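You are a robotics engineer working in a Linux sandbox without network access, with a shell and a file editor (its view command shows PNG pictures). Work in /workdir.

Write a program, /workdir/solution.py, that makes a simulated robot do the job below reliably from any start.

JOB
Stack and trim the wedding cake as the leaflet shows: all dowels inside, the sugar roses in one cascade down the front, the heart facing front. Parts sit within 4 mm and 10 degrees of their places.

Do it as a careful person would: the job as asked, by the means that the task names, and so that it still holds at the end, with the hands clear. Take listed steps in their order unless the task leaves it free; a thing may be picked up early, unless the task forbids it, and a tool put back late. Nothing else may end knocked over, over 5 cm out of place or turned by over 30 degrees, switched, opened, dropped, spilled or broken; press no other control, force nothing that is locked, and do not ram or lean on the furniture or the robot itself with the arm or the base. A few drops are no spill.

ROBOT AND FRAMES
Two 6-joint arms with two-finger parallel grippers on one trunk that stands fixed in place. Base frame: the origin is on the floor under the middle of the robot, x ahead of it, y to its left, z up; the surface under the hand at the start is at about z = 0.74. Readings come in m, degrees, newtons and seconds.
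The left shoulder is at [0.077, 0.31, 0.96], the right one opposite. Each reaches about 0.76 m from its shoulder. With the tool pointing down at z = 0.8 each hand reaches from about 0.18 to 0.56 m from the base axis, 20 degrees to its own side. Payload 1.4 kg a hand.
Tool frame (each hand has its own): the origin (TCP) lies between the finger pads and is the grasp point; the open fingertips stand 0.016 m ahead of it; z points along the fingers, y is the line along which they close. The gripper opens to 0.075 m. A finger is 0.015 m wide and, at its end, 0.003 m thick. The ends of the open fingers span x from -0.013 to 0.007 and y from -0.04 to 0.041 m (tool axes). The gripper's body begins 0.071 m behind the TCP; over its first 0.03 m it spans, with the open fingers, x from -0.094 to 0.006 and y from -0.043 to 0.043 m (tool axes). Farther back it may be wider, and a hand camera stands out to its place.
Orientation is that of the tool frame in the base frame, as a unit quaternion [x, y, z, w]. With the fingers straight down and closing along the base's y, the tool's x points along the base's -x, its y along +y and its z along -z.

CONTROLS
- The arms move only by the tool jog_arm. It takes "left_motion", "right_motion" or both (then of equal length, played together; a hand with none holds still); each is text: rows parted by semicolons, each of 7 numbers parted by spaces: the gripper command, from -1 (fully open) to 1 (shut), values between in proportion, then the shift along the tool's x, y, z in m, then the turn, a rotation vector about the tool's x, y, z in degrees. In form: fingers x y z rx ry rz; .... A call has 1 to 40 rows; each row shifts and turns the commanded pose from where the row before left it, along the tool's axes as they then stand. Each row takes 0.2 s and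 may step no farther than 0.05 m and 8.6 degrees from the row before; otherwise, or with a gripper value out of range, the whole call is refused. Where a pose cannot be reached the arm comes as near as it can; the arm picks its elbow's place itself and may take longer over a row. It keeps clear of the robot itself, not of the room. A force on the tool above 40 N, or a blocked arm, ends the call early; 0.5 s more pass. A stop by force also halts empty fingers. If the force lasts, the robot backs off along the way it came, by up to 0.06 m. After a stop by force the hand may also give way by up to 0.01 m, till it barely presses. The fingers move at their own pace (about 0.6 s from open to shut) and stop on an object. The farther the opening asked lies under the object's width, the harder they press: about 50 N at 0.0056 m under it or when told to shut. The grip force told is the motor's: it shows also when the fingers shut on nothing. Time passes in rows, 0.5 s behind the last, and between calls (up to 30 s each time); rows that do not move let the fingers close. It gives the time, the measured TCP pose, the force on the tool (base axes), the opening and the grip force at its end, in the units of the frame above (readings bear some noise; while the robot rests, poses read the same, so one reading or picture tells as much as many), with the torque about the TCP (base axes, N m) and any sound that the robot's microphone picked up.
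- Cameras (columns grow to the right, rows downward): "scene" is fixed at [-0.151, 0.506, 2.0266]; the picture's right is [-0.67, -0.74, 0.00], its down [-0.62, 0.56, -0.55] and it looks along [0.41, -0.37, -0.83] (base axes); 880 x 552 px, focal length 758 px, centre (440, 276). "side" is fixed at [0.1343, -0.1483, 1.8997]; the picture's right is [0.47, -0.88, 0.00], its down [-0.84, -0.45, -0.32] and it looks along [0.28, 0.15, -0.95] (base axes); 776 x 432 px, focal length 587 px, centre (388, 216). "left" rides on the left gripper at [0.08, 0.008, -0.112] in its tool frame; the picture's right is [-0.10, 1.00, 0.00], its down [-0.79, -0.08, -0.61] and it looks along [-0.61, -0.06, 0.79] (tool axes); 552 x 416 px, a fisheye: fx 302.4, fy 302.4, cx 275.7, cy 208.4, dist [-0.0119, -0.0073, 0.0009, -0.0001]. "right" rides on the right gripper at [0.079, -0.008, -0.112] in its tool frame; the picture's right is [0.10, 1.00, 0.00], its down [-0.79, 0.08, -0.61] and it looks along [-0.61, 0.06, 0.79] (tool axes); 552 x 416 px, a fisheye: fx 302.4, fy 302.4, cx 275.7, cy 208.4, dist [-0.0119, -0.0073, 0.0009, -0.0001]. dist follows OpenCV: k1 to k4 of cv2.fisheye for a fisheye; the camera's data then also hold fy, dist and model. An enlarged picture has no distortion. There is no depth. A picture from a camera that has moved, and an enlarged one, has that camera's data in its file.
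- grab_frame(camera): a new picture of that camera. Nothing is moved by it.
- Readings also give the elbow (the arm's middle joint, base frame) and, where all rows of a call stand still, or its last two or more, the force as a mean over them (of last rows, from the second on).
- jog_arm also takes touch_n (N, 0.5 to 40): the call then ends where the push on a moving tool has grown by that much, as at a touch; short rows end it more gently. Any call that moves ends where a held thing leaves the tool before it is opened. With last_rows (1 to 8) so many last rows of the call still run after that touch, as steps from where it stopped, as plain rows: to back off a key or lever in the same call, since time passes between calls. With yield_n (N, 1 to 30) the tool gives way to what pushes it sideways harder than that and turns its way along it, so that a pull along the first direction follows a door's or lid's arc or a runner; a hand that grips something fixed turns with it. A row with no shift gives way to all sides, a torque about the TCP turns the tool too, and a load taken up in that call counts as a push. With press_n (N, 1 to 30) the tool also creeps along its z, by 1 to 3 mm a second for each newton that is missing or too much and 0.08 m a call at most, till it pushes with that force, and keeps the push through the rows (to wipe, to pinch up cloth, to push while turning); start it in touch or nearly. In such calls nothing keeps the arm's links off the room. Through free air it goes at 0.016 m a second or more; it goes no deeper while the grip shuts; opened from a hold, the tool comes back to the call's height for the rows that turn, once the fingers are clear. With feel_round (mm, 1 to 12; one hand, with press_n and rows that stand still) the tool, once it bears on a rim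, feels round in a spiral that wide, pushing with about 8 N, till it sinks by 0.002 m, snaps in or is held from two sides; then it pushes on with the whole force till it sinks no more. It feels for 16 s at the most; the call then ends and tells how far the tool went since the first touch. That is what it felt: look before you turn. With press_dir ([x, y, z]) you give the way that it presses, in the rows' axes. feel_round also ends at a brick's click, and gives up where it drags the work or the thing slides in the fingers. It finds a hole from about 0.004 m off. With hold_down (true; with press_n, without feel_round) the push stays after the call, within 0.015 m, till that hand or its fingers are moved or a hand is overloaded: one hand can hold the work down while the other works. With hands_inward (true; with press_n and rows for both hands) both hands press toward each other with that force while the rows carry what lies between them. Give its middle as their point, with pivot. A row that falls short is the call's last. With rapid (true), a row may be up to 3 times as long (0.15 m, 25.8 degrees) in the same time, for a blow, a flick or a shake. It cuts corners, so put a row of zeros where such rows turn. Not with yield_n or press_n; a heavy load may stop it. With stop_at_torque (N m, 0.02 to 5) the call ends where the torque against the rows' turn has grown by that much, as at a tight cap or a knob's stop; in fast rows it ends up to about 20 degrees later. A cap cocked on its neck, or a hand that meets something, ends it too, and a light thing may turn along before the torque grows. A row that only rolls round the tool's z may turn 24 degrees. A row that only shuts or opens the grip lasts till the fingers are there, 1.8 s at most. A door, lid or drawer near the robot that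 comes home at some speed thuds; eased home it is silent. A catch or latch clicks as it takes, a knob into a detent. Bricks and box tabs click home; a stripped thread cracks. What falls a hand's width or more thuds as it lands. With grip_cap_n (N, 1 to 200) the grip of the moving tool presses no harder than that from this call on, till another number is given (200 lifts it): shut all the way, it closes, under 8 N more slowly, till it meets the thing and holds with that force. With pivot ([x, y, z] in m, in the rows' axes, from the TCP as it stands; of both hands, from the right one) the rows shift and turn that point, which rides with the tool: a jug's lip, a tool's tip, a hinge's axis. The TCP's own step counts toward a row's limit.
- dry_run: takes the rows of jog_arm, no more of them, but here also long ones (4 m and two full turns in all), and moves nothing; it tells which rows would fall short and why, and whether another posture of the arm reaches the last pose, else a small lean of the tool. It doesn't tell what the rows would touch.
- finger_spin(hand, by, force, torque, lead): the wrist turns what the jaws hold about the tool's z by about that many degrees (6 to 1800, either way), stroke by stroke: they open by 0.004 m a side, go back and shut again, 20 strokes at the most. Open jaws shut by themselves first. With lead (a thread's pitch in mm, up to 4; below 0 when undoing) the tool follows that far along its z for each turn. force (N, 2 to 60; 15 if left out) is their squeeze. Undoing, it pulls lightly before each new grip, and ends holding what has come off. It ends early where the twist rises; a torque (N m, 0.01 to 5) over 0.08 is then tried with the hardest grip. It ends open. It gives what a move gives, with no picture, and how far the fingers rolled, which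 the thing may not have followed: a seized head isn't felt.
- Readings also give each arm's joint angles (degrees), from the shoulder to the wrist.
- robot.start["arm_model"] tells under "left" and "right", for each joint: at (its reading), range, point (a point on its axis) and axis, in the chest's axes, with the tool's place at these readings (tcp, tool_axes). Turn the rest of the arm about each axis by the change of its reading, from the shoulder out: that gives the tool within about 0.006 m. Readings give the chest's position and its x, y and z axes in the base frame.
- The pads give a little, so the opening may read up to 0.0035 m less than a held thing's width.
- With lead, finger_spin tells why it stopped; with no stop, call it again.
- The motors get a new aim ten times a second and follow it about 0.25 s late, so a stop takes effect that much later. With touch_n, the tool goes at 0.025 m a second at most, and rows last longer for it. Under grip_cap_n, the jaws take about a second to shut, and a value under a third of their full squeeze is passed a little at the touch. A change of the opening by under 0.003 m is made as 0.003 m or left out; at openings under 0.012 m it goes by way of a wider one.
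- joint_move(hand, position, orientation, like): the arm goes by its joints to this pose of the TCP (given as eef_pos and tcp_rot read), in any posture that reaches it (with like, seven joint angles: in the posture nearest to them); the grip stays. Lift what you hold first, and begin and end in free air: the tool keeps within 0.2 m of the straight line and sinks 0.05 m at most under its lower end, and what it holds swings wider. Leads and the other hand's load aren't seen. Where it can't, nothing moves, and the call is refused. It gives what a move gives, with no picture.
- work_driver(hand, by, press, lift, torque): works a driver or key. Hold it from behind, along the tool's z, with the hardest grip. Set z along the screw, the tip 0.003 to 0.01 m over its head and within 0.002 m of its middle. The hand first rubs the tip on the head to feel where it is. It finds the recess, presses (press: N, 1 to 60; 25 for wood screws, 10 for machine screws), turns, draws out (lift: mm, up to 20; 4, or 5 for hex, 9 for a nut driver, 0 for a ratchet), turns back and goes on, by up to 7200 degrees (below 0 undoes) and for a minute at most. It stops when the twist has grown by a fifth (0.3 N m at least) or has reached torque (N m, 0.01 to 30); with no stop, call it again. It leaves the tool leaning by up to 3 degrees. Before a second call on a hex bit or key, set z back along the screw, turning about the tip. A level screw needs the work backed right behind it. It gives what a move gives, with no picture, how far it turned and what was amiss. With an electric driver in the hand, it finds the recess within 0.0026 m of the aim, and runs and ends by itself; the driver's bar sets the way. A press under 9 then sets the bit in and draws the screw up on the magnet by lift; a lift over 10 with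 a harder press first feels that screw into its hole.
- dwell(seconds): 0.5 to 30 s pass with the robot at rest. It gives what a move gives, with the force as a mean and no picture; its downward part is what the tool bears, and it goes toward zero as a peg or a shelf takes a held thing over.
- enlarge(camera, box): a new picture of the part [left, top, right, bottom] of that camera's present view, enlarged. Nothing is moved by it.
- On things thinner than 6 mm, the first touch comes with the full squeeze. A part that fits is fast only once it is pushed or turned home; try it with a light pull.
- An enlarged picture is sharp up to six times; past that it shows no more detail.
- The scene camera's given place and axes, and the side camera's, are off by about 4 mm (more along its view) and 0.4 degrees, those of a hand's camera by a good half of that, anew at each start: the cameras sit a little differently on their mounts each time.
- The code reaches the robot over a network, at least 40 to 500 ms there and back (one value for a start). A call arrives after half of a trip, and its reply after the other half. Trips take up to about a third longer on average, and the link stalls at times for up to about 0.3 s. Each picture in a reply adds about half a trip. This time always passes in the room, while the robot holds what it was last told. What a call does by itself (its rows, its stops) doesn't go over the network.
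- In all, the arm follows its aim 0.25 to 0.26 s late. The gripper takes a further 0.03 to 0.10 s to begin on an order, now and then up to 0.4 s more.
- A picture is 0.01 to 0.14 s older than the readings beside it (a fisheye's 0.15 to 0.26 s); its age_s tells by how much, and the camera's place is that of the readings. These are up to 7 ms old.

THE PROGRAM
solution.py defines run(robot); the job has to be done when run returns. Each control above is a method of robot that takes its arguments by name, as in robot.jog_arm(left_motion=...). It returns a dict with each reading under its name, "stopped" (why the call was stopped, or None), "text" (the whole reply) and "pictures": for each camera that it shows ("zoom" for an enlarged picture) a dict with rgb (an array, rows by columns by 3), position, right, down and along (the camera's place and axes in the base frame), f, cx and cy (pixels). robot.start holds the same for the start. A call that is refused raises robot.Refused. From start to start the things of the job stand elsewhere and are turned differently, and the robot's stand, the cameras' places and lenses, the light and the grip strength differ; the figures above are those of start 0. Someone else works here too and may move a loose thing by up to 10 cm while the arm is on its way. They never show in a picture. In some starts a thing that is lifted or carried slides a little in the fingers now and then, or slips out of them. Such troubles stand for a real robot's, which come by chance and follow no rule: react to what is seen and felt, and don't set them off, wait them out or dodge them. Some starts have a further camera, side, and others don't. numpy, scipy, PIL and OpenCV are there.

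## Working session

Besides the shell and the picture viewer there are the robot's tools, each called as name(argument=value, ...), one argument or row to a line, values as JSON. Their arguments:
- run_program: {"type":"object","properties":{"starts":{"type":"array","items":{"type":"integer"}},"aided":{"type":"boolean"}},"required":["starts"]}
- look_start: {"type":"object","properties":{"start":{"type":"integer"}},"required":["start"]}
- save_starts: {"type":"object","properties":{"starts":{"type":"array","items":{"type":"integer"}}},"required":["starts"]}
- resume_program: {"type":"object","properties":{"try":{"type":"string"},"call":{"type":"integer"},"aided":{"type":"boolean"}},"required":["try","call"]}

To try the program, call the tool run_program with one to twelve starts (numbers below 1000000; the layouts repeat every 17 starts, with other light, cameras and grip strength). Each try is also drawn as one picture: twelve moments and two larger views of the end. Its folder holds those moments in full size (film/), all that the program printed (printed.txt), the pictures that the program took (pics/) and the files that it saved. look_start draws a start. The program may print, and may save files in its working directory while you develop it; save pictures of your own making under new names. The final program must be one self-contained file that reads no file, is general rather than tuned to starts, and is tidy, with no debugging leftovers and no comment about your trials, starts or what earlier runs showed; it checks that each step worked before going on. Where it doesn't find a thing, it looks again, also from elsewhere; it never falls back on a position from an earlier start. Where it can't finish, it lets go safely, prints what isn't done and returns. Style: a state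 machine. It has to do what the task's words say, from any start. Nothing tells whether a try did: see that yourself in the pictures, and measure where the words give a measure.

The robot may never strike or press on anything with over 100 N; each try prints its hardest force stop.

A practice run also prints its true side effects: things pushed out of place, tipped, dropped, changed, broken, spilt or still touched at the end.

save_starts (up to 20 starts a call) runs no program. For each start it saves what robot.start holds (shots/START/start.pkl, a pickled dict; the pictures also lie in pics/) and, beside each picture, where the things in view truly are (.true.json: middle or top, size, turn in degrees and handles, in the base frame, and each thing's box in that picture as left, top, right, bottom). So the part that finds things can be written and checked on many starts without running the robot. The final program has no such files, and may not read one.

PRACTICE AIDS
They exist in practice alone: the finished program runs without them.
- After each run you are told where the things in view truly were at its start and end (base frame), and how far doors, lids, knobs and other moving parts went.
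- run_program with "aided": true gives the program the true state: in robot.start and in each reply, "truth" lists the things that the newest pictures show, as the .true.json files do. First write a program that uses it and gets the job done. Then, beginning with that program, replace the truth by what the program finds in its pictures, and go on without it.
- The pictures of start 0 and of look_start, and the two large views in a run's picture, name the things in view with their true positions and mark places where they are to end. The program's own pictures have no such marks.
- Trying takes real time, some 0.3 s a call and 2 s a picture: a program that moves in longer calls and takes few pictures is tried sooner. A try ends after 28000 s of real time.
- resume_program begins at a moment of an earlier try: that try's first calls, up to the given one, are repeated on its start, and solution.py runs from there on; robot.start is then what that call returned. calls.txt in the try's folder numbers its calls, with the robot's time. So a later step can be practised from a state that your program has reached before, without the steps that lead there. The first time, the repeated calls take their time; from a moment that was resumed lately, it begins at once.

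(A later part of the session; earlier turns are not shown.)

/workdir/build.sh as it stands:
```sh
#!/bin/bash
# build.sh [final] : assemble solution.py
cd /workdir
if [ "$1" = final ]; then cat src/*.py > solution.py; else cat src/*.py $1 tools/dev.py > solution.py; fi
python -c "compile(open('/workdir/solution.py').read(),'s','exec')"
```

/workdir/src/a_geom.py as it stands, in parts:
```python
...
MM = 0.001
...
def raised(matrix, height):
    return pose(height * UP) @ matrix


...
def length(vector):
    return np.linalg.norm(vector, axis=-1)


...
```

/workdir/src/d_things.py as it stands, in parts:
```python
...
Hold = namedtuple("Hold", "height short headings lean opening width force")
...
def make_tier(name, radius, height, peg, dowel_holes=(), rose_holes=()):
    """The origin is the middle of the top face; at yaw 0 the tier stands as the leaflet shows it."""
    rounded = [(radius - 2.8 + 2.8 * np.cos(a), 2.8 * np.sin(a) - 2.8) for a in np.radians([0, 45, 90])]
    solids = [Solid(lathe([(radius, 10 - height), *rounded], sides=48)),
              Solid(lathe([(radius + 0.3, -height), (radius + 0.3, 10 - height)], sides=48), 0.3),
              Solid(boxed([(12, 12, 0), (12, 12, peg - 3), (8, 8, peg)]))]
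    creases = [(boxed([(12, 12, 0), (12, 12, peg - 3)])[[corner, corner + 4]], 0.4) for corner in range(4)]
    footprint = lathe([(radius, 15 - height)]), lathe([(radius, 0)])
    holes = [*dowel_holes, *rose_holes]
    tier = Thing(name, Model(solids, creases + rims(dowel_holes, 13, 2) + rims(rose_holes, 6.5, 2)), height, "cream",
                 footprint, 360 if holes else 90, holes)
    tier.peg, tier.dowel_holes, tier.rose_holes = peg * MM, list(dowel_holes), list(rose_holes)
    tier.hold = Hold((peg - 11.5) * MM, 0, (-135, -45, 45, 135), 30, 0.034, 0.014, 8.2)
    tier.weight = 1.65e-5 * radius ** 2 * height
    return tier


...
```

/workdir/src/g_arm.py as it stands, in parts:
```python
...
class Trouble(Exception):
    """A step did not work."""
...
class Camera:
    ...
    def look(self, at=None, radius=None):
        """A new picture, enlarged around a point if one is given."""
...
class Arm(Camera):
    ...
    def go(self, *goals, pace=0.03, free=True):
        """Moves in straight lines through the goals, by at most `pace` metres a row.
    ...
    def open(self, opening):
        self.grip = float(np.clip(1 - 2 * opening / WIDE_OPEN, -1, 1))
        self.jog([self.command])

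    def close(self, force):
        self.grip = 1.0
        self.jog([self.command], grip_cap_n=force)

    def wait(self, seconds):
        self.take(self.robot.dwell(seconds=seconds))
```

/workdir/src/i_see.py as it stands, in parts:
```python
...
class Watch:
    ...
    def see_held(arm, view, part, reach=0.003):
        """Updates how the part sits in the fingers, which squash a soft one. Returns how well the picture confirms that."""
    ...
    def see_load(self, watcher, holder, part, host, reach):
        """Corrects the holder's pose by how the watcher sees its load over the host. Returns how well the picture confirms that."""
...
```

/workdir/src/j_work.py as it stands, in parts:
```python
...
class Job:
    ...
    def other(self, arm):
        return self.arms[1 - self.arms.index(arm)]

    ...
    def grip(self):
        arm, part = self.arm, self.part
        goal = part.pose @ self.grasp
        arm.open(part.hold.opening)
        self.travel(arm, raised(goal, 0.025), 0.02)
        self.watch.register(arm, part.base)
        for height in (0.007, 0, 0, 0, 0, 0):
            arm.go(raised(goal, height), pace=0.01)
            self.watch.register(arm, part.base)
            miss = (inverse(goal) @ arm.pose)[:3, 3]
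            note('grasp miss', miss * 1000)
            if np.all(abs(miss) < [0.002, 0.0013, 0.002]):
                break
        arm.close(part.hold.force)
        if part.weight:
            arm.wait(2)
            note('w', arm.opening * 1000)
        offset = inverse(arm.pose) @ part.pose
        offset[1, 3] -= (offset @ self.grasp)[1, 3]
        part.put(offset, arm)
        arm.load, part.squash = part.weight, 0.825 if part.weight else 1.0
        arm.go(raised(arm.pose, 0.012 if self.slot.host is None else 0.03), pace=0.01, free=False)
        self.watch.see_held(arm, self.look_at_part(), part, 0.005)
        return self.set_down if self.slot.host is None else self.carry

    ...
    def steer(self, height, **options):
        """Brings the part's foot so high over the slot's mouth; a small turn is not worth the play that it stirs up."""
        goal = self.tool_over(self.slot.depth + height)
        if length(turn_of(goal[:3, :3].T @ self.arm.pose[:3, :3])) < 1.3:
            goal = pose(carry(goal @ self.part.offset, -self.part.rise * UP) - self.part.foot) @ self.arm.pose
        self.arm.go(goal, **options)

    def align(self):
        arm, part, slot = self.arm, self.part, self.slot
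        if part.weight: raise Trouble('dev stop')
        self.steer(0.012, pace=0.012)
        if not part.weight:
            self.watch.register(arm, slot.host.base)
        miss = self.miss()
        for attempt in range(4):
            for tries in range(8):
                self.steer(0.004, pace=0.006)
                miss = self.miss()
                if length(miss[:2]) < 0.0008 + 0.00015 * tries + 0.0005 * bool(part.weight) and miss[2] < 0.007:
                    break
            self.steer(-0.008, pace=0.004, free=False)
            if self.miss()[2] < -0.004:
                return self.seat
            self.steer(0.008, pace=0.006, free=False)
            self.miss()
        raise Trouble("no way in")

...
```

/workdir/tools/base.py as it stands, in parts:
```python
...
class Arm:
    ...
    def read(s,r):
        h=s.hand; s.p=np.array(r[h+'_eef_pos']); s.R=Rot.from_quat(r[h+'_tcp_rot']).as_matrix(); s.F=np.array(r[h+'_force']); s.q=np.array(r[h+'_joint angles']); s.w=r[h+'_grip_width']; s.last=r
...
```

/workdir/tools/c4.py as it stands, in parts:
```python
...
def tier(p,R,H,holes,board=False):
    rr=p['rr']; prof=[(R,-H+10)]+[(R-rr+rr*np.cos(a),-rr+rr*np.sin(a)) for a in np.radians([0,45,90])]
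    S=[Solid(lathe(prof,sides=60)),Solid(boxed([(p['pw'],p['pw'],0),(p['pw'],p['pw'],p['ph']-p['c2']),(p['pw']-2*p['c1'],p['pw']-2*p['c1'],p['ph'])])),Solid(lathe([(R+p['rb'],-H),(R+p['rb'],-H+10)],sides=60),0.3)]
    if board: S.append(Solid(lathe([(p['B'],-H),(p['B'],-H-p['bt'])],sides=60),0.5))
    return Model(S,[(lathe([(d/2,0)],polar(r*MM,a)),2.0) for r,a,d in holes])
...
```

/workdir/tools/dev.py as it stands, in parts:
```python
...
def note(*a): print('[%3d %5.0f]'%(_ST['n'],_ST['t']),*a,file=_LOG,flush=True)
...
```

```bash
cd /workdir && ls runs | tail -5 && tail -30 runs/020_start6/log.txt && tail -60 runs/019_start6/log.txt | cut -c1-200
```

```text
017_start0
017_start1
018_start6
019_start6
020_start6
[134   137]   go left 1 [363.3 -10.8 948.7] [-50.2  34.4] err [ 1.1 -1.2  2.6] 0.1 w 29.9
[135   137] register left large tier wide  q 0.95 [0.5 0.5 1.3] [ 0. -0. -0.]
[136   137] register left large tier zoom  q 0.95 [0.2 0.  0.1] [-0. -0.  0.]
[136   137] ===== choose
[136   137] plan medium tier True left 0.2 [27.2 28. ] 0
[136   137] ===== approach
[137   142]   go left 6 [318.7 243.5 877. ] [27.2 28. ] err [ 0.4  0.6 -1.1] 0.2 w 29.9
[138   142] locate left medium tier True q 0.99 [-3.9 -1.8 -0.3] [-2.8  0.6  0.7] at [328.1 254.6 802. ] 72.9 corr [ 3.  21.1 -6. ] [-2.4  2.3  2.6]
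[138   142] ===== grip
[140   144]   go left 1 [328.1 254.6 845.5] [27.9 28. ] err [-1.   0.2 -0.6] 0.2 w 33.9
[141   144] register left medium tier wide  q 0.98 [ 0.5  0.7 -0.1] [ 0.2 -0.2 -0.3]
[142   146]   go left 1 [328.1 254.6 827.5] [27.9 28. ] err [-0.3  0.3  0.1] 0.2 w 33.9
[143   146] register left medium tier wide  q 0.96 [-0.2 -0.6  0.2] [ 0.  -0.  -0.2]
[143   146] grasp miss [-3.5  0.8 -5.8]
[144   147]   go left 1 [328.1 254.6 820.5] [27.9 28. ] err [-0.3 -0.8 -0.4] 0.3 w 33.9
[145   147] register left medium tier wide  q 0.96 [-0.   0.1 -0.2] [-0.  0.  0.]
[145   147] grasp miss [ 0.7 -0.6 -0.1]
[146   150] close left w 15.4 5.5
[147   152] w 14.1
[148   154]   go left 1 [327.3 252.9 849.3] [27.  27.9] err [-1.1  0.4  0.1] 0.1 w 14.1 F [ 1.  -0.4 -8.1]
[149   154] see_held medium tier q 0.98 [-0.   0.1  0.2] [-0.1 -0.1  0.1] sq 0.832
[149   154] ===== carry
[150   159]   go left 6 [395.5 -41.7 984.5] [-45.4  27.8] err [-3.1  0.2 -0.2] 0.5 w 14.1
[152   163]   go right 1 [ 267.4 -141.8  973.8] [40. 45.] err [-1.5  0.6 -3.4] 0.8 w 75.0
[153   163] locate right large tier True q 0.98 [-0.9  1.2 -0.7] [ 1.  -1.3  0.4] at [396.7 -42.7 850. ] 0.4 corr [-3.3  1.9 -6.5] [0.3 1.7 0.4]
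[154   163] see_held medium tier q 0.92 [0.8 0.  2. ] [-0.1 -2.2 -0.6] sq 0.833
[155   163] register right large tier zoom  q 0.93 [-0.2  0.   0.2] [ 0.1 -0.1 -0.2]
[155   163] see_load medium tier q 0.65 [-1.4 -2.3 -4.9] [-0.1  2.8  0.8] corr [  1.5  18.9 -10.8] [-1.2  4.4  0.4]
[155   163] ===== align
[155   163] cpu 10
[167   174] register right large tier zoom  q 0.91 [ 0.1 -0.   0.2] [ 0. -0. -0.]
[167   174] see_load medium tier q 0.84 [0.1 0.1 0.2] [ 0.1  0.1 -0.2] corr [  2.1  19.4 -11.4] [-0.6  4.5  1.6]
[167   174] miss [0.2 0.8 6.8] tilt 0.1 yaw -0.6
[168   176]   go left 1 [396.4 -42.3 954.4] [-45.2  25.6] err [ 2.6 -2.8  6.8] 1.5 w 14.1 F [ 7.2 -6.9  1.1]
[169   176] register right large tier zoom  q 0.93 [ 0.2 -0.   0.2] [ 0. -0. -0.]
[169   176] see_load medium tier q 0.82 [ 1.4 -1.  -1.1] [ 3.6  3.5 -1.3] corr [  3.5  18.4 -12.5] [-0.1  9.5  2.7]
[169   176] miss [ 0.4 -0.3 -2.2] tilt 3.6 yaw -2.0
[170   178]   go left 1 [396.2 -42.3 970.4] [-44.6  25.7] err [-0.8  0.8 -4.4] 0.9 w 14.1 F [ 7.  -4.9 -3.2]
[171   178] register right large tier zoom  q 0.91 [0.1 0.  0.3] [ 0. -0. -0.]
[171   178] see_load medium tier q 0.86 [-1.3  0.7 -1.8] [-0.9 -1.  -0.3] corr [  2.1  19.  -14.3] [0.  8.2 3.1]
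[171   178] miss [-1.2  1.3  1.8] tilt 0.7 yaw -0.7
[172   180]   go left 1 [395.2 -42.1 966.4] [-45.2  26.3] err [-2.2  2.2  3.9] 0.4 w 14.1
[173   180] register right large tier zoom  q 0.91 [0.1 0.  0.2] [ 0. -0.  0.]
[173   180] see_load medium tier q 0.85 [ 0.1 -0.2  1.3] [ 0.1 -0.1  0. ] corr [  2.3  18.8 -13. ] [-0.1  8.2  3.1]
[173   180] miss [-2.4  2.4  9.2] tilt 0.5 yaw -0.5
[174   181]   go left 1 [395.5 -42.5 966.4] [-45.1  25.9] err [-0.4 -0.1  3.5] 0.3 w 14.1
[175   181] register right large tier zoom  q 0.91 [0.1 0.  0.2] [ 0. -0. -0.]
[175   181] see_load medium tier q 0.86 [ 0.   0.4 -0.1] [-0.   0.  -0.2] corr [  2.3  19.2 -13.1] [0.  8.2 3.3]
[175   181] miss [-0.1  0.1  7.4] tilt 0.6 yaw -0.9
[176   183]   go left 1 [395.3 -42.3 966.4] [-45.4  26.2] err [-0.5  0.5 -1.5] 0.3 w 14.1
[177   183] register right large tier zoom  q 0.93 [0.1 0.  0.1] [ 0. -0. -0.]
[177   183] see_load medium tier q 0.88 [-0.1  0.1 -0.1] [ 0.1  0.  -0.1] corr [  2.2  19.3 -13.2] [0.  8.3 3.3]
[177   183] miss [-1.   1.   2.3] tilt 0.5 yaw -0.9
[178   184]   go left 1 [395.6 -42.7 954.4] [-45.5  25.8] err [ 3.4 -3.2  6.2] 1.4 w 14.1 F [ 1.7 -1.4  0.8]
[179   184] register right large tier zoom  q 0.93 [0.1 0.  0.1] [ 0. -0. -0.]
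[179   184] see_load medium tier q 0.75 [ 0.3  1.  -0.4] [ 2.8  3.5 -0.6] corr [  2.5  20.3 -13.7] [ 0.7 12.8  3.7]
[179   184] miss [ 0.2  0.5 -2.1] tilt 3.0 yaw -1.4
[180   186]   go left 1 [396.2 -42.3 970.4] [-44.6  25.7] err [-0.2  1.  -5.4] 1.1 w 14.1 F [ 4.5 -3.7 -3.9]
[181   186] register right large tier zoom  q 0.92 [ 0.  -0.   0.2] [ 0. -0.  0.]
[181   186] see_load medium tier q 0.89 [ 0.3 -1.  -2.6] [ 0.1 -0.4 -0.2] corr [  2.8  19.3 -16.3] [ 0.5 12.6  4. ]
[181   186] miss [-0.4  1.  -0. ] tilt 0.8 yaw -0.7
[182   187]   go left 1 [396.7 -43.3 966.4] [-45.2  25. ] err [-0.3  0.6 -0.3] 0.4 w 14.1
[183   187] register right large tier zoom  q 0.93 [0.1 0.  0.1] [ 0. -0.  0.]
[183   187] see_load medium tier q 0.85 [-0.3 -0.2  1. ] [-0.8 -0.9 -0.4] corr [  2.5  19.1 -15.3] [ 0.6 11.4  4.4]
[183   187] miss [ 0.4 -0.2  4.7] tilt 0.5 yaw -1.1
[184   189]   go left 1 [395.7 -42.7 954.4] [-45.6  25.8] err [ 4.6 -4.3  6.4] 1.3 w 14.2 F [ 2.6 -2.9  0.8]
[185   189] register right large tier zoom  q 0.93 [0.1 0.  0.1] [ 0. -0. -0.]
[185   189] see_load medium tier q 0.68 [ 0.2  1.1 -0.8] [3.2 3.9 0.1] corr [  2.6  20.2 -16.1] [ 0.8 16.5  4.1]
[185   189] miss [ 0.6  0.4 -2.3] tilt 3.8 yaw -0.8
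[186   191]   go left 1 [396.2 -42.3 970.4] [-44.6  25.7] err [ 0.5  1.1 -3.7] 1.0 w 14.1 F [ 4.4 -4.  -5. ]
[187   191] register right large tier zoom  q 0.92 [0.1 0.  0.2] [ 0. -0. -0.]
[187   191] see_load medium tier q 0.81 [ 0.3 -1.8 -2.7] [-0.4 -0.9 -0.4] corr [  3.   18.4 -18.8] [ 0.8 15.5  4.6]
[187   191] miss [ 1.1 -0.3  1.6] tilt 0.3 yaw -0.7
[188   193]   go left 1 [395.8 -42.6 966.4] [-45.3  25.7] err [-0.2  1.3 -2.4] 0.4 w 14.1
[189   193] register right large tier zoom  q 0.93 [0.  0.  0.2] [ 0. -0.  0.]
[189   193] see_load medium tier q 0.82 [-0.4  0.6 -0.3] [-0.2 -0.1 -1.2] corr [  2.5  19.  -19.1] [ 1.5 15.3  5.6]
[189   193] miss [-0.8  2.   1.3] tilt 0.4 yaw -2.0
[190   194]   go left 1 [396.2 -42.3 966.4] [-44.6  25.7] err [-0.5  0.9 -1.2] 0.6 w 14.1
[191   194] register right large tier zoom  q 0.93 [0.1 0.  0.1] [0. 0. 0.]
[191   194] see_load medium tier q 0.84 [0.7 0.3 0.5] [-0.2 -0.4 -0.6] corr [  3.3  19.2 -18.5] [ 1.7 14.9  6.2]
[191   194] miss [0.7 1.2 3.3] tilt 0.4 yaw -1.1
[192   196]   go left 1 [395.7 -42.3 954.4] [-45.7  26. ] err [ 2.1 -1.1  6.2] 0.8 w 14.1 F [ 2.7 -1.6 -0.5]
[193   196] register right large tier zoom  q 0.95 [0.1 0.  0.1] [ 0. -0. -0.]
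[193   196] see_load medium tier q 0.60 [-0.2  1.7 -0.6] [0.8 1.4 0. ] corr [  3.1  21.  -19.1] [ 1.9 16.4  5.9]
[193   196] miss [ 0.8  1.2 -2.4] tilt 0.6 yaw -0.8
[194   198]   go left 1 [396.8 -42.9 970.4] [-45.3  25.1] err [-0.2  0.  -1.8] 0.2 w 13.8 F [-2.8  3.9 -4.4]
[195   198] register right large tier zoom  q 0.92 [0.  0.  0.1] [ 0. -0. -0.]
[195   198] see_load medium tier q 0.32 [ 1.7 -1.3 -2.6] [-2.1  1.6  1. ] corr [  3.1  21.  -19.1] [ 1.9 16.4  5.9]
[195   198] miss [-0.3  0.3  6.2] tilt 0.8 yaw -0.7
[195   198] cpu 13
```

```bash
cd /workdir && mkdir -p x && echo /workdir/runs/020_start6/ck/155.pkl > resume.txt && cat > x/e1.py <<'EOF'
def tr(name):
    for t in _ST.get('truth',[]):
        if name in t.get('name',''): note('TRUTH',{k:v for k,v in t.items() if k!='box'})
def experiment(job,R):
    arm, part, slot = job.arm, job.part, job.slot
    job.steer(0.012, pace=0.012)
    miss = job.miss()
    for tries in range(8):
        job.steer(0.004, pace=0.006)
        miss = job.miss()
        if length(miss[:2]) < 0.0013 + 0.00015*tries and miss[2] < 0.007: break
    job.steer(-0.003, pace=0.004, free=False)
    job.miss(); tr('medium')
    for cap in (6, 4.5, 3, 2, 1):
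        arm.close(cap); arm.wait(1); job.watch.see_held(arm,arm.look(),part); job.miss(); tr('medium'); note('w',arm.opening*1000)
    arm.open(0.034)
    job.miss(); tr('medium')
    arm.go(raised(arm.pose,0.05))
    job.miss(); tr('medium')
EOF
./build.sh x/e1.py
```

```text
(no output)
```

resume_program(
  try="020_start6",
  call=155,
  aided=true,
)

```text
start 6: the program ran to its end; ended at 184 s after 30 calls; force stops 0; side effects: none; picture: runs/021_start6/film.png
truly, at the start (base frame, m): long dowel middle [0.549, 0.301, 0.786], turned -86.0 degrees; long dowel middle [0.552, 0.251, 0.786], turned -86.0 degrees; long dowel middle [0.556, 0.201, 0.786], turned -86.0 degrees; long dowel middle [0.559, 0.151, 0.786], turned -86.0 degrees; medium cake tier middle [0.324, 0.238, 0.786], turned -18.0 degrees; short dowel middle [0.501, 0.272, 0.777], turned -86.0 degrees; short dowel middle [0.504, 0.223, 0.777], turned -86.0 degrees; short dowel middle [0.507, 0.173, 0.777], turned -86.0 degrees; small cake tier middle [0.374, -0.364, 0.78], turned 82.0 degrees; blue sugar rose middle [0.532, -0.226, 0.775], turned -76.0 degrees; pink sugar rose middle [0.546, -0.285, 0.775], turned -76.0 degrees; blue sugar rose middle [0.56, -0.343, 0.775], turned -76.0 degrees; pink sugar rose middle [0.487, -0.268, 0.775], turned -76.0 degrees; blue sugar rose middle [0.501, -0.326, 0.775], turned -76.0 degrees; heart topper middle [0.251, -0.439, 0.78], turned 58.0 degrees; sugar flower block middle [0.52, -0.291, 0.754], turned -76.0 degrees
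truly, at the end (base frame, m): long dowel middle [0.368, -0.017, 0.812], turned -137.0 degrees; long dowel middle [0.433, -0.083, 0.812], turned -124.0 degrees; long dowel middle [0.432, -0.017, 0.812], turned -108.0 degrees; long dowel middle [0.367, -0.083, 0.812], turned -121.0 degrees; medium cake tier middle [0.4, -0.05, 0.896], turned -92.0 degrees; short dowel middle [0.5, 0.272, 0.777], turned -86.0 degrees; short dowel middle [0.503, 0.223, 0.777], turned -86.0 degrees; short dowel middle [0.507, 0.173, 0.777], turned -86.0 degrees; small cake tier middle [0.374, -0.364, 0.78], turned 82.0 degrees; blue sugar rose middle [0.532, -0.226, 0.775], turned -76.0 degrees; pink sugar rose middle [0.546, -0.285, 0.775], turned -76.0 degrees; blue sugar rose middle [0.56, -0.343, 0.775], turned -76.0 degrees; pink sugar rose middle [0.487, -0.268, 0.775], turned -76.0 degrees; blue sugar rose middle [0.501, -0.326, 0.775], turned -76.0 degrees; heart topper middle [0.251, -0.439, 0.78], turned 58.0 degrees; large cake tier middle [0.4, -0.05, 0.81], turned -90.0 degrees
```

```bash
cd /workdir && cut -c1-220 runs/021_start6/log.txt | grep -v register
```

```text
[156   164]   go left 1 [395.4 -41.6 973.6] [-46.   25.7] err [-0.5  0.7  0.7] 0.2 w 14.1
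[157   164] see_load medium tier q 0.85 [-0.3 -0.3  0.8] [-0.2  0.  -0.9] corr [  1.2  18.5 -10. ] [-0.6  4.2  1.2]
[157   164] miss [-1.   0.1 13.5] tilt 0.3 yaw -0.9
[158   166]   go left 1 [395.7 -41.3 965.6] [-46.9  25.7] err [-0.7  0.2 -2.6] 0.1 w 14.1
[159   166] see_load medium tier q 0.90 [ 0.2 -0.1 -1.5] [0.1 0.  0. ] corr [  1.4  18.4 -11.5] [-0.7  4.3  1.2]
[159   166] miss [-0.5  0.4 -0.1] tilt 0.2 yaw -1.0
[160   168]   go left 1 [395.7 -41.6 958.6] [-47.   25.5] err [ 0.7 -0.7  0.9] 0.3 w 14.1 F [-2.6  1.7 -4.4]
[161   168] see_load medium tier q 0.92 [0.1 0.2 0.7] [ 0.2  0.2 -0. ] corr [  1.5  18.7 -10.8] [-0.7  4.6  1.2]
[161   168] miss [ 0.8 -0.4 -1.4] tilt 0.2 yaw -1.1
[161   168] TRUTH {'name': 'medium cake tier', 'centre': [0.401, -0.051, 0.925], 'size': [0.14, 0.14, 0.092], 'yaw': -91.0, 'tilt': 0, 'foot_top_z': [0.878, 0.971]}
[162   169] close left w 14.1 4.7
[164   170] see_held medium tier q 0.96 [ 0.3 -0.   0.9] [-0.2  0.5 -0.4] sq 0.832
[165   170] see_load medium tier q 0.95 [-0.1  0.1  0.7] [-0.2 -0.2 -0.2] corr [  1.4  18.8 -10.1] [-0.6  4.3  1.5]
[165   170] miss [ 0.7 -0.1 -1.7] tilt 0.4 yaw -0.9
[165   170] TRUTH {'name': 'medium cake tier', 'centre': [0.401, -0.051, 0.924], 'size': [0.14, 0.14, 0.092], 'yaw': -91.0, 'tilt': 0, 'foot_top_z': [0.878, 0.971]}
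[165   170] w 14.1
[166   171] close left w 14.1 4.9
[168   173] see_held medium tier q 0.97 [ 0.  -0.   0.2] [-0.1  0.2 -0.1] sq 0.833
[169   173] see_load medium tier q 0.91 [-0.3 -0.2  0.2] [-0.1  0.1  0. ] corr [  1.1  18.6 -10. ] [-0.5  4.3  1.4]
[169   173] miss [ 0.4 -0.  -1.9] tilt 0.6 yaw -0.6
[169   173] TRUTH {'name': 'medium cake tier', 'centre': [0.401, -0.051, 0.924], 'size': [0.14, 0.14, 0.092], 'yaw': -91.0, 'tilt': 1, 'foot_top_z': [0.877, 0.971]}
[169   173] w 14.1
[170   174] close left w 14.1 4.9
[172   175] see_held medium tier q 0.98 [-0.  -0.   0.1] [-0.1  0.2 -0.1] sq 0.833
[173   175] see_load medium tier q 0.93 [ 0.3  0.4 -0. ] [ 0.  -0.1  0.1] corr [  1.4  19.  -10. ] [-0.6  4.3  1.4]
[173   175] miss [ 0.3  0.2 -2.1] tilt 0.7 yaw -0.6
[173   175] TRUTH {'name': 'medium cake tier', 'centre': [0.4, -0.051, 0.924], 'size': [0.14, 0.14, 0.092], 'yaw': -91.0, 'tilt': 1, 'foot_top_z': [0.877, 0.971]}
[173   175] w 14.1
[174   176] close left w 14.1 5.4
[176   178] see_held medium tier q 0.54 [-0.6  0.2  0.9] [ 0.5 -1.2  0.5] sq 0.845
[177   178] see_load medium tier q 0.79 [ 0.6 -0.7  0.5] [ 1.6  1.3 -0.2] corr [ 2.  18.2 -9.5] [-0.7  6.3  1.6]
[177   178] miss [ 0.9 -0.4 -2.2] tilt 1.5 yaw -1.4
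[177   178] TRUTH {'name': 'medium cake tier', 'centre': [0.401, -0.051, 0.924], 'size': [0.14, 0.14, 0.092], 'yaw': -91.0, 'tilt': 1, 'foot_top_z': [0.876, 0.971]}
[177   178] w 14.200000000000001
[178   180] close left w 14.1 4.7
[180   181] see_held medium tier q 0.97 [ 0.6 -0.1 -0.5] [-0.2  1.6  0.1] sq 0.848
[181   181] see_load medium tier q 0.91 [-0.7  0.7 -0.5] [-1.6 -1.2  0. ] corr [  1.3  18.9 -10. ] [-0.6  4.3  1.5]
[181   181] miss [ 0.4  0.4 -2.4] tilt 1.1 yaw -1.4
[181   181] TRUTH {'name': 'medium cake tier', 'centre': [0.401, -0.051, 0.924], 'size': [0.14, 0.14, 0.092], 'yaw': -91.0, 'tilt': 1, 'foot_top_z': [0.876, 0.972]}
[181   181] w 14.200000000000001
[183   183] see_load medium tier q 0.14 [-4.6  0.7 -2.8] [-0.  -0.5 -0.3] corr [  1.3  18.9 -10. ] [-0.6  4.3  1.5]
[183   183] miss [ 2.8 -1.9 -1.2] tilt 0.5 yaw -1.4
[183   183] TRUTH {'name': 'medium cake tier', 'centre': [0.4, -0.05, 0.896], 'size': [0.14, 0.14, 0.092], 'yaw': -92.0, 'tilt': 0, 'foot_top_z': [0.85, 0.942]}
[184   184]   go left 1 [ 398.4  -43.6 1012. ] [-47.4  26.4] err [ 4.7 -4.9 25.2] 4.6 w 34.2
[185   184] see_load medium tier q 0.04 [-0.1 -0.2 -1.4] [ 0.1 -0.2  0. ] corr [  1.3  18.9 -10. ] [-0.6  4.3  1.5]
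[185   184] miss [ 12.  -11.6  74.3] tilt 4.1 yaw -1.4
[185   184] TRUTH {'name': 'medium cake tier', 'centre': [0.4, -0.05, 0.896], 'size': [0.14, 0.14, 0.092], 'yaw': -92.0, 'tilt': 0, 'foot_top_z': [0.85, 0.942]}
[185   184] cpu 1
```

```bash
cd /workdir && cat > x/e1.py <<'EOF'
def tr(name):
    for t in _ST.get('truth',[]):
        if name in t.get('name',''): note('TRUTH',t['centre'],t['yaw'],t['tilt'],t['foot_top_z'])
def experiment(job,R):
    arm, part, slot = job.arm, job.part, job.slot
    job.steer(0.012, pace=0.012)
    miss = job.miss()
    for tries in range(8):
        job.steer(0.004, pace=0.006)
        miss = job.miss()
        if length(miss[:2]) < 0.0013 + 0.00015*tries and miss[2] < 0.007: break
    job.steer(-0.003, pace=0.004, free=False)
    job.miss(); tr('medium')
    for w in (12,13,14,14.5,15,15.5,16,17):
        arm.open(w*MM); note('cmd',w,'w %.2f'%(arm.opening*1000),_ST['last']['left_finger_force'],_ST['last']['text'][:200].replace('\n',' | ') if w in(14.5,) else ''); arm.wait(1); job.watch.see_held(arm,arm.look(),part); tr('medium'); note('w',arm.opening*1000)
    arm.open(0.034)
    job.miss(); tr('medium')
EOF
./build.sh x/e1.py
```

```text
(no output)
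```

resume_program(
  try="020_start6",
  call=155,
  aided=true,
)

```text
start 6: the program ran to its end; ended at 190 s after 32 calls; force stops 0; side effects: none; picture: runs/022_start6/film.png
truly, at the start (base frame, m): long dowel middle [0.549, 0.301, 0.786], turned -86.0 degrees; long dowel middle [0.552, 0.251, 0.786], turned -86.0 degrees; long dowel middle [0.556, 0.201, 0.786], turned -86.0 degrees; long dowel middle [0.559, 0.151, 0.786], turned -86.0 degrees; medium cake tier middle [0.324, 0.238, 0.786], turned -18.0 degrees; short dowel middle [0.501, 0.272, 0.777], turned -86.0 degrees; short dowel middle [0.504, 0.223, 0.777], turned -86.0 degrees; short dowel middle [0.507, 0.173, 0.777], turned -86.0 degrees; small cake tier middle [0.374, -0.364, 0.78], turned 82.0 degrees; blue sugar rose middle [0.532, -0.226, 0.775], turned -76.0 degrees; pink sugar rose middle [0.546, -0.285, 0.775], turned -76.0 degrees; blue sugar rose middle [0.56, -0.343, 0.775], turned -76.0 degrees; pink sugar rose middle [0.487, -0.268, 0.775], turned -76.0 degrees; blue sugar rose middle [0.501, -0.326, 0.775], turned -76.0 degrees; heart topper middle [0.251, -0.439, 0.78], turned 58.0 degrees; sugar flower block middle [0.52, -0.291, 0.754], turned -76.0 degrees
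truly, at the end (base frame, m): medium cake tier middle [0.4, -0.05, 0.896], turned -92.0 degrees; short dowel middle [0.5, 0.272, 0.777], turned -86.0 degrees; short dowel middle [0.503, 0.223, 0.777], turned -86.0 degrees; short dowel middle [0.507, 0.173, 0.777], turned -86.0 degrees; small cake tier middle [0.374, -0.364, 0.78], turned 82.0 degrees; blue sugar rose middle [0.532, -0.226, 0.775], turned -76.0 degrees; pink sugar rose middle [0.546, -0.285, 0.775], turned -76.0 degrees; blue sugar rose middle [0.56, -0.343, 0.775], turned -76.0 degrees; pink sugar rose middle [0.487, -0.268, 0.775], turned -76.0 degrees; blue sugar rose middle [0.501, -0.326, 0.775], turned -76.0 degrees; heart topper middle [0.251, -0.439, 0.78], turned 58.0 degrees; large cake tier middle [0.4, -0.05, 0.81], turned -90.0 degrees; sugar flower block middle [0.52, -0.291, 0.754], turned -76.0 degrees; leaflet middle [0.727, -0.083, 0.873], turned -93.0 degrees; dowel block middle [0.528, 0.224, 0.754], turned -86.0 degrees
```

```bash
cd /workdir && cut -c1-320 runs/022_start6/log.txt | grep -v register | tail -38
```

```text
[161   168] miss [ 0.6 -0.1 -2.1] tilt 1.8 yaw -1.7
[161   168] TRUTH [0.401, -0.051, 0.924] -91.0 1 [0.876, 0.972]
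[162   169] cmd 12 w 14.10 5.6 
[164   170] see_held medium tier q 0.96 [ 0.3 -0.1  0.9] [-0.   1.9  0.2] sq 0.832
[164   170] TRUTH [0.401, -0.051, 0.924] -92.0 1 [0.876, 0.972]
[164   170] w 14.1
[165   171] cmd 13 w 14.10 5.4 
[167   173] see_held medium tier q 0.71 [ 0.7 -0.5 -1.3] [-0.8  1.4  0.2] sq 0.830
[167   173] TRUTH [0.401, -0.051, 0.924] -92.0 2 [0.875, 0.973]
[167   173] w 14.1
[168   174] cmd 14 w 15.00 0.1 
[170   176] see_held medium tier q 0.10 [-0.1  0.1  0.5] [0.  0.7 0.4] sq 0.830
[170   176] TRUTH [0.4, -0.05, 0.896] -92.0 0 [0.85, 0.942]
[170   176] w 15.0
[171   177] cmd 14.5 w 15.00 0.1 time: 176.8 | left_eef_pos: [0.4033, -0.0679, 0.9917] | left_tcp_rot: [0.372, 0.877, -0.128, 0.274] | left_force: [0.7, -1.2, -0.7] | left_mean force: [0.26, -1.05, -0.4] | left_torque: [-0.03, 0.01, 0.0] | left_
[173   178] see_held medium tier q 0.11 [0.1 0.1 0.5] [0.1 0.7 0.4] sq 0.830
[173   178] TRUTH [0.4, -0.05, 0.896] -92.0 0 [0.85, 0.942]
[173   178] w 15.0
[174   179] cmd 15 w 15.00 0.1 
[176   181] see_held medium tier q 0.10 [0.3 0.1 0.6] [0.1 0.5 0.3] sq 0.830
[176   181] TRUTH [0.4, -0.05, 0.896] -92.0 0 [0.85, 0.942]
[176   181] w 15.0
[177   182] cmd 15.5 w 15.00 0.1 
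[179   183] see_held medium tier q 0.11 [-0.2 -0.  -0.3] [ 0.5 -1.1  0.5] sq 0.830
[179   183] TRUTH [0.4, -0.05, 0.896] -92.0 0 [0.85, 0.942]
[179   183] w 15.0
[180   184] cmd 16 w 15.00 0.0 
[182   186] see_held medium tier q 0.09 [-0.2 -0.  -0.2] [ 0.3 -1.1  0.4] sq 0.830
[182   186] TRUTH [0.4, -0.05, 0.896] -92.0 0 [0.85, 0.942]
[182   186] w 15.0
[183   187] cmd 17 w 17.90 0.1 
[185   188] see_held medium tier q 0.09 [-0.1 -0.  -0.1] [ 0.4 -1.1  0.4] sq 0.830
[185   188] TRUTH [0.4, -0.05, 0.896] -92.0 0 [0.85, 0.942]
[185   188] w 17.9
[187   190] see_load medium tier q 0.07 [ 0.4 -0.3  0.5] [-0.1  0.2  0. ] corr [  2.4  17.6 -11.8] [-0.5  6.8  1.8]
[187   190] miss [ 9.4 -7.1 18.8] tilt 1.2 yaw -1.6
[187   190] TRUTH [0.4, -0.05, 0.896] -92.0 0 [0.85, 0.942]
[187   190] cpu 0
```

```bash
cd /workdir && python - <<'EOF'
import re
s=open('src/j_work.py').read()
s=s.replace("        if part.weight: raise Trouble('dev stop')\n","")
s=s.replace("""        if part.weight:
            self.watch.see_load(self.other(arm), arm, part, slot.host, 0.005)
""","""        if part.weight:
            self.watch.see_held(arm, arm.look(), part)
            self.watch.see_load(self.other(arm), arm, part, slot.host, 0.005)
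""")
s=s.replace("""            self.steer(-0.008, pace=0.004, free=False)
            if self.miss()[2] < -0.004:
                return self.seat
""","""            if part.squash < 0.9:
                self.steer(-0.003, pace=0.004, free=False)
                miss = self.miss()
                if miss[2] < -0.0008 and length(miss[:2]) < 0.0015:
                    arm.load = 0.0
                    arm.open(arm.opening + 0.0005)
                    return self.release
            else:
                self.steer(-0.008, pace=0.004, free=False)
                if self.miss()[2] < -0.004:
                    return self.seat
""")
s=s.replace("arm.load, part.squash = part.weight, 0.825 if part.weight else 1.0","arm.load, part.squash = part.weight, min(arm.opening / 0.017, 1.0) if part.weight else 1.0")
open('src/j_work.py','w').write(s)
s=open('src/d_things.py').read()
s=s.replace("""    tier.hold = Hold((peg - 11.5) * MM, 0, (-135, -45, 45, 135), 30, 0.034, 0.014, 8.2)
    tier.weight = 1.65e-5 * radius ** 2 * height
""","""    tier.weight = 1.65e-5 * radius ** 2 * height
    tier.hold = Hold((peg - 11.5) * MM, 0, (-135, -45, 45, 135), 30, 0.034, 0.014, 0.7 + 1.5 * tier.weight)
""")
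open('src/d_things.py','w').write(s)
EOF
./build.sh
```

```text
(no output)
```

resume_program(
  try="020_start6",
  call=155,
)

```text
start 6: the program crashed; ended at 335 s after 174 calls; force stops 0; side effects: tier top is still touched; picture: runs/023_start6/film.png
truly, at the start (base frame, m): long dowel middle [0.549, 0.301, 0.786], turned -86.0 degrees; long dowel middle [0.552, 0.251, 0.786], turned -86.0 degrees; long dowel middle [0.556, 0.201, 0.786], turned -86.0 degrees; long dowel middle [0.559, 0.151, 0.786], turned -86.0 degrees; medium cake tier middle [0.324, 0.238, 0.786], turned -18.0 degrees; short dowel middle [0.501, 0.272, 0.777], turned -86.0 degrees; short dowel middle [0.504, 0.223, 0.777], turned -86.0 degrees; short dowel middle [0.507, 0.173, 0.777], turned -86.0 degrees; small cake tier middle [0.374, -0.364, 0.78], turned 82.0 degrees; blue sugar rose middle [0.532, -0.226, 0.775], turned -76.0 degrees; pink sugar rose middle [0.546, -0.285, 0.775], turned -76.0 degrees; blue sugar rose middle [0.56, -0.343, 0.775], turned -76.0 degrees; pink sugar rose middle [0.487, -0.268, 0.775], turned -76.0 degrees; blue sugar rose middle [0.501, -0.326, 0.775], turned -76.0 degrees; heart topper middle [0.251, -0.439, 0.78], turned 58.0 degrees; sugar flower block middle [0.52, -0.291, 0.754], turned -76.0 degrees
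truly, at the end (base frame, m): medium cake tier middle [0.4, -0.05, 0.896], turned -91.0 degrees; short dowel middle [0.386, -0.025, 0.883], turned -133.0 degrees; short dowel middle [0.429, -0.05, 0.883], turned -108.0 degrees; short dowel middle [0.385, -0.074, 0.883], turned -167.0 degrees; small cake tier middle [0.396, -0.048, 0.99], turned 175.0 degrees; blue sugar rose middle [0.532, -0.226, 0.775], turned -76.0 degrees; pink sugar rose middle [0.546, -0.285, 0.775], turned -76.0 degrees; blue sugar rose middle [0.56, -0.343, 0.775], turned -76.0 degrees; pink sugar rose middle [0.487, -0.268, 0.775], turned -76.0 degrees; blue sugar rose middle [0.501, -0.326, 0.775], turned -76.0 degrees; heart topper middle [0.251, -0.439, 0.78], turned 58.0 degrees; large cake tier middle [0.4, -0.05, 0.81], turned -90.0 degrees; leaflet middle [0.727, -0.083, 0.873], turned -93.0 degrees; sugar flower block middle [0.52, -0.291, 0.754], turned -76.0 degrees; dowel block middle [0.527, 0.224, 0.754], turned -87.0 degrees
Traceback (most recent call last):
  File "solution.py", line 1403, in run
    else: job.run(getattr(job,name))
          ~~~~~~~^^^^^^^^^^^^^^^^^^^
  File "solution.py", line 1134, in run
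    state = state()
  File "solution.py", line 1384, in g
    return f(job,*a)
  File "solution.py", line 1293, in align
    raise Trouble("no way in")
<run_path>.Trouble: no way in
```

```bash
cd /workdir && cut -c1-200 runs/023_start6/log.txt | grep -v "register\|  go" | awk '/plan small/{f=1} f' | head -70; grep -n "medium tier q\|miss\|=====" runs/023_start6/log.txt | head -24 | cut -c1-160
```

```text
[259   270] plan small tier True right 0.2 [-52.8  28. ] 90
[259   270] ===== approach
[262   277] locate right small tier True q 0.94 [-5.3  6.4  8.5] [ 0.5  0.  -0.3] at [ 371.7 -364.7  796. ] -8.2 corr [-3.   0.9 -1.9] [0.4 1.4 0. ]
[262   277] ===== grip
[267   282] grasp miss [-4.1  0.2 -6.5]
[269   283] grasp miss [-2.8  0.4 -4.3]
[271   284] grasp miss [-3.   0.7 -4.1]
[273   286] grasp miss [-4.9  1.8 -3. ]
[275   287] grasp miss [-5.6  2.1 -2.6]
[277   288] grasp miss [-4.2  1.4 -3.1]
[278   295] close right w 16.2 17.0
[279   297] w 17.0
[281   299] see_held small tier q 0.95 [-5.2 -0.1  3.3] [-0.9 -1.6  0.9] sq 0.935
[281   299] ===== carry
[285   310] locate left large tier True q 0.94 [ 1.8 -3.7 -0.9] [-1.5  1.4  1.3] at [396.7 -42.7 850. ] 0.4 corr [  2.7  16.9 -12.2] [-1.1  3.9  2.5]
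[286   310] see_held small tier q 0.81 [0.8 0.  2.6] [ 0.1 -1.8  0.1] sq 0.899
[287   310] see_load small tier q 0.71 [ -1.1  -4.4 -11.1] [1.1 1.2 0.9] corr [-2.9 -1.7 -1.6] [-1.3  1.5  0.2]
[287   310] ===== align
[289   312] see_held small tier q 0.83 [ 0.5 -0.   0.3] [-0.  -0.7  0.2] sq 0.902
[290   312] see_load small tier q 0.67 [ 0.8  1.  -1.2] [-0.7  0.9 -0.7] corr [-2.1 -0.7 -2.7] [-1.1  2.7  0.9]
[290   312] miss [-0.4 -1.1  3.2] tilt 1.6 yaw -0.9
[292   313] see_held small tier q 0.85 [ 0.  -0.   0.2] [ 0.1 -0.1  0.2] sq 0.904
[293   313] see_load small tier q 0.71 [-0.1 -0.3 -0.5] [-0.1  0.2 -0.7] corr [-2.2 -0.9 -3.2] [-0.8  2.9  1.5]
[293   313] miss [-1.4 -0.2  6.4] tilt 0.4 yaw -1.1
[295   315] see_held small tier q 0.83 [ 0.1  0.  -0.1] [ 0.1 -0.1  0.2] sq 0.903
[296   315] see_load small tier q 0.69 [-0.5  0.7  0.9] [ 0.1 -0.  -0.5] corr [-2.7 -0.2 -2.3] [-0.7  2.8  2. ]
[296   315] miss [-0.7  0.4  0. ] tilt 0.5 yaw -1.6
[298   316] see_held small tier q 0.84 [-0.3 -0.   0.4] [ 0.5  1.5 -0.6] sq 0.899
[299   316] see_load small tier q 0.60 [-0.2  0.8 -0.9] [-0.1  0.4  0.2] corr [-2.9  0.5 -3.2] [-1.   3.2  2. ]
[299   316] miss [ 0.2  0.6 -3.2] tilt 1.0 yaw 0.2
[301   318] see_held small tier q 0.86 [0.1 0.1 0.1] [-0.4 -0.6  0.3] sq 0.904
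[302   318] see_load small tier q 0.70 [ 0.5 -0.7  0.7] [ 0.3 -0.3 -0.5] corr [-2.4 -0.1 -2.5] [-0.7  2.8  2.4]
[302   318] miss [-0.   0.2  9.1] tilt 0.1 yaw -0.3
[304   320] see_held small tier q 0.84 [ 0.1 -0.   0.1] [ 0.  -0.1  0.2] sq 0.906
[305   320] see_load small tier q 0.69 [-0.1 -0.4 -0.8] [-0.2  0.1 -0.3] corr [-2.5 -0.5 -3.3] [-0.5  3.   2.7]
[305   320] miss [-0.1 -0.1  6.9] tilt 0.2 yaw -0.7
[307   322] see_held small tier q 0.85 [-0.2 -0.   0.3] [0.1 2.9 0.2] sq 0.903
[308   322] see_load small tier q 0.71 [0.1 0.2 0.1] [-0.3 -0.   0.3] corr [-2.5 -0.4 -3.3] [-0.5  3.2  2.3]
[308   322] miss [ 0.8 -0.2 -3.5] tilt 2.1 yaw -0.6
[310   324] see_held small tier q 0.88 [-0.2  0.   0.1] [0.1 0.3 0.2] sq 0.904
[311   324] see_load small tier q 0.67 [-0.3 -0.1 -0.5] [ 0.2 -0.  -0.4] corr [-2.8 -0.5 -3.7] [-0.4  3.   2.7]
[311   324] miss [-0.8  0.5  8.2] tilt 0.2 yaw -0.8
[313   325] see_held small tier q 0.87 [-0.   0.   0.1] [0.1 0.  0.2] sq 0.905
[314   325] see_load small tier q 0.69 [-0.  -0.2  0.1] [-0.   0.1 -0. ] corr [-2.8 -0.7 -3.6] [-0.4  3.1  2.7]
[314   325] miss [-0.6 -0.1  5.2] tilt 0.2 yaw -1.1
[316   327] see_held small tier q 0.87 [-0.3 -0.1  0.3] [-0.   3.1 -0.3] sq 0.907
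[317   327] see_load small tier q 0.65 [-0.2  1.6  0.1] [-0.6  0.4  1.2] corr [-3.   0.9 -3.5] [-0.9  3.8  1.7]
[317   327] miss [ 0.4  0.6 -3.5] tilt 3.0 yaw 0.3
[319   329] see_held small tier q 0.89 [-0.3  0.1  0.3] [-0.   0.8  0.3] sq 0.904
[320   329] see_load small tier q 0.68 [-0.1 -1.6 -0.6] [ 0.5 -0.7 -0.7] corr [-3.1 -0.6 -4.1] [-0.4  2.9  2.2]
[320   329] miss [-1.6 -1.6  8.2] tilt 0.4 yaw -1.3
[322   331] see_held small tier q 0.89 [-0.1 -0.   0.2] [0.  0.2 0.2] sq 0.905
[323   331] see_load small tier q 0.69 [ 0.2 -1.2  0.9] [ 0.2 -0.2 -0.3] corr [-2.9 -1.9 -3.3] [-0.2  2.7  2.5]
[323   331] miss [-1.   0.4  3.8] tilt 0.5 yaw -0.3
[325   333] see_held small tier q 0.84 [-0.5  0.   0.2] [-0.2  2.6  0.2] sq 0.906
[326   333] see_load small tier q 0.71 [-0.5  0.9 -0.7] [-0.2  0.1 -0.1] corr [-3.4 -0.9 -4. ] [-0.2  2.9  2.6]
[326   333] miss [-1.1  0.7 -1.5] tilt 1.7 yaw -0.4
[328   334] see_held small tier q 0.89 [ 0.  -0.  -0.1] [ 0.3 -0.   0.2] sq 0.907
[329   334] see_load small tier q 0.69 [ 0.4  0.2 -0.5] [-0.1  0.1 -0.3] corr [-3.  -0.7 -4.5] [-0.   3.   2.8]
[329   334] miss [-0.6 -1.1  7.3] tilt 0.2 yaw -0.8
[329   334] cpu 8
1:[155     0] ===== align
3:[157   164] see_held medium tier q 0.95 [ 0.1 -0.   0.4] [-0.1 -0.1 -0.2] sq 0.834
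5:[158   164] see_load medium tier q 0.83 [-0.4 -0.   1.4] [-0.2  0.1 -1.1] corr [ 1.1 18.8 -9.4] [-0.5  4.3  1.4]
6:[158   164] miss [-1.   0.1 13.5] tilt 0.3 yaw -1.0
8:[160   166] see_held medium tier q 0.96 [ 0.1 -0.   0.3] [-0.1  0.  -0.1] sq 0.835
10:[161   166] see_load medium tier q 0.90 [ 0.3 -0.1 -0.5] [ 0.1 -0.1  0.1] corr [  1.4  18.7 -10. ] [-0.6  4.3  1.3]
11:[161   166] miss [-0.1 -0.   3.3] tilt 0.2 yaw -1.0
13:[163   168] see_held medium tier q 0.77 [ 0.7 -0.5 -1.3] [-0.7  3.3  0.2] sq 0.831
15:[164   168] see_load medium tier q 0.81 [ 0.5 -0.1 -2.3] [-1.1 -0.2 -0.5] corr [  1.9  18.6 -12.3] [0.2 3.3 1.5]
16:[164   168] miss [ 0.2  0.6 -2.2] tilt 1.5 yaw -1.3
17:[165   170] ===== release
21:[169   172] ===== choose
23:[169   172] ===== approach
27:[172   180] ===== grip
32:[177   184] grasp miss [-4.5 -1.1 -6.7]
35:[179   185] grasp miss [ 0.9 -1.1  0.6]
39:[182   189] ===== carry
42:[184   194] ===== align
47:[187   195] miss [ 1.3 -0.7 12.3] tilt 0.5 yaw 0.1
51:[189   197] miss [-0.   0.1  2.9] tilt 0.6 yaw -0.1
55:[191   198] miss [ 1.5 -1.2 -6.3] tilt 1.0 yaw -0.1
56:[191   198] ===== seat
60:[193   200] miss [  2.4  -2.  -22.8] tilt 1.5 yaw -0.1
61:[193   200] ===== release
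```

```bash
cd /workdir && python - <<'EOF'
s=open('src/j_work.py').read()
s=s.replace("if part.squash < 0.9:","if part.weight:")
open('src/j_work.py','w').write(s)
s=open('src/d_things.py').read()
s=s.replace("Hold((peg - 11.5) * MM, 0, (-135, -45, 45, 135), 30, 0.034, 0.014, 0.7 + 1.5 * tier.weight)","Hold(20 * MM, 0, (-135, -45, 45, 135), 30, 0.034, 0.014, 4.7 + 0.7 * tier.weight)")
open('src/d_things.py','w').write(s)
EOF
./build.sh; ls runs/023_start6/ck | sort -n | tr '\n' ' '; head -3 runs/023_start6/calls.txt; tail -2 runs/023_start6/calls.txt | cut -c1-100; echo /workdir/runs/023_start6/ck/259.pkl > resume.txt
```

```text
155.pkl 165.pkl 169.pkl 172.pkl 182.pkl 184.pkl 191.pkl 193.pkl 197.pkl 199.pkl 209.pkl 211.pkl 222.pkl 224.pkl 228.pkl 230.pkl 240.pkl 242.pkl 253.pkl 255.pkl 259.pkl 262.pkl 281.pkl 287.pkl 1 0.1 s grab_frame
2 0.2 s grab_frame
3 0.4 s grab_frame
328 334.4 s grab_frame
329 334.5 s enlarge
```

resume_program(
  try="023_start6",
  call=259,
)

```text
start 6: the program crashed; ended at 348 s after 100 calls; force stops 0; side effects: tier top is still touched; picture: runs/024_start6/film.png
truly, at the start (base frame, m): long dowel middle [0.549, 0.301, 0.786], turned -86.0 degrees; long dowel middle [0.552, 0.251, 0.786], turned -86.0 degrees; long dowel middle [0.556, 0.201, 0.786], turned -86.0 degrees; long dowel middle [0.559, 0.151, 0.786], turned -86.0 degrees; medium cake tier middle [0.324, 0.238, 0.786], turned -18.0 degrees; short dowel middle [0.501, 0.272, 0.777], turned -86.0 degrees; short dowel middle [0.504, 0.223, 0.777], turned -86.0 degrees; short dowel middle [0.507, 0.173, 0.777], turned -86.0 degrees; small cake tier middle [0.374, -0.364, 0.78], turned 82.0 degrees; blue sugar rose middle [0.532, -0.226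, 0.775], turned -76.0 degrees; pink sugar rose middle [0.546, -0.285, 0.775], turned -76.0 degrees; blue sugar rose middle [0.56, -0.343, 0.775], turned -76.0 degrees; pink sugar rose middle [0.487, -0.268, 0.775], turned -76.0 degrees; blue sugar rose middle [0.501, -0.326, 0.775], turned -76.0 degrees; heart topper middle [0.251, -0.439, 0.78], turned 58.0 degrees; sugar flower block middle [0.52, -0.291, 0.754], turned -76.0 degrees
truly, at the end (base frame, m): medium cake tier middle [0.4, -0.05, 0.892], turned -91.0 degrees; short dowel middle [0.386, -0.025, 0.882], turned -136.0 degrees; short dowel middle [0.428, -0.05, 0.882], turned -106.0 degrees; short dowel middle [0.385, -0.074, 0.882], turned -166.0 degrees; small cake tier middle [0.395, -0.049, 0.973], turned 138.0 degrees; blue sugar rose middle [0.532, -0.226, 0.775], turned -76.0 degrees; pink sugar rose middle [0.546, -0.285, 0.775], turned -76.0 degrees; blue sugar rose middle [0.56, -0.343, 0.775], turned -76.0 degrees; pink sugar rose middle [0.487, -0.268, 0.775], turned -76.0 degrees; blue sugar rose middle [0.501, -0.326, 0.775], turned -76.0 degrees; heart topper middle [0.251, -0.439, 0.78], turned 58.0 degrees; large cake tier middle [0.4, -0.05, 0.81], turned -90.0 degrees; sugar flower block middle [0.52, -0.291, 0.754], turned -76.0 degrees; leaflet middle [0.727, -0.083, 0.873], turned -93.0 degrees; dowel block middle [0.527, 0.224, 0.754], turned -87.0 degrees
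Traceback (most recent call last):
  File "solution.py", line 1403, in run
    else: job.run(getattr(job,name))
          ~~~~~~~^^^^^^^^^^^^^^^^^^^
  File "solution.py", line 1134, in run
    state = state()
  File "solution.py", line 1384, in g
    return f(job,*a)
  File "solution.py", line 1293, in align
    raise Trouble("no way in")
<run_path>.Trouble: no way in
```

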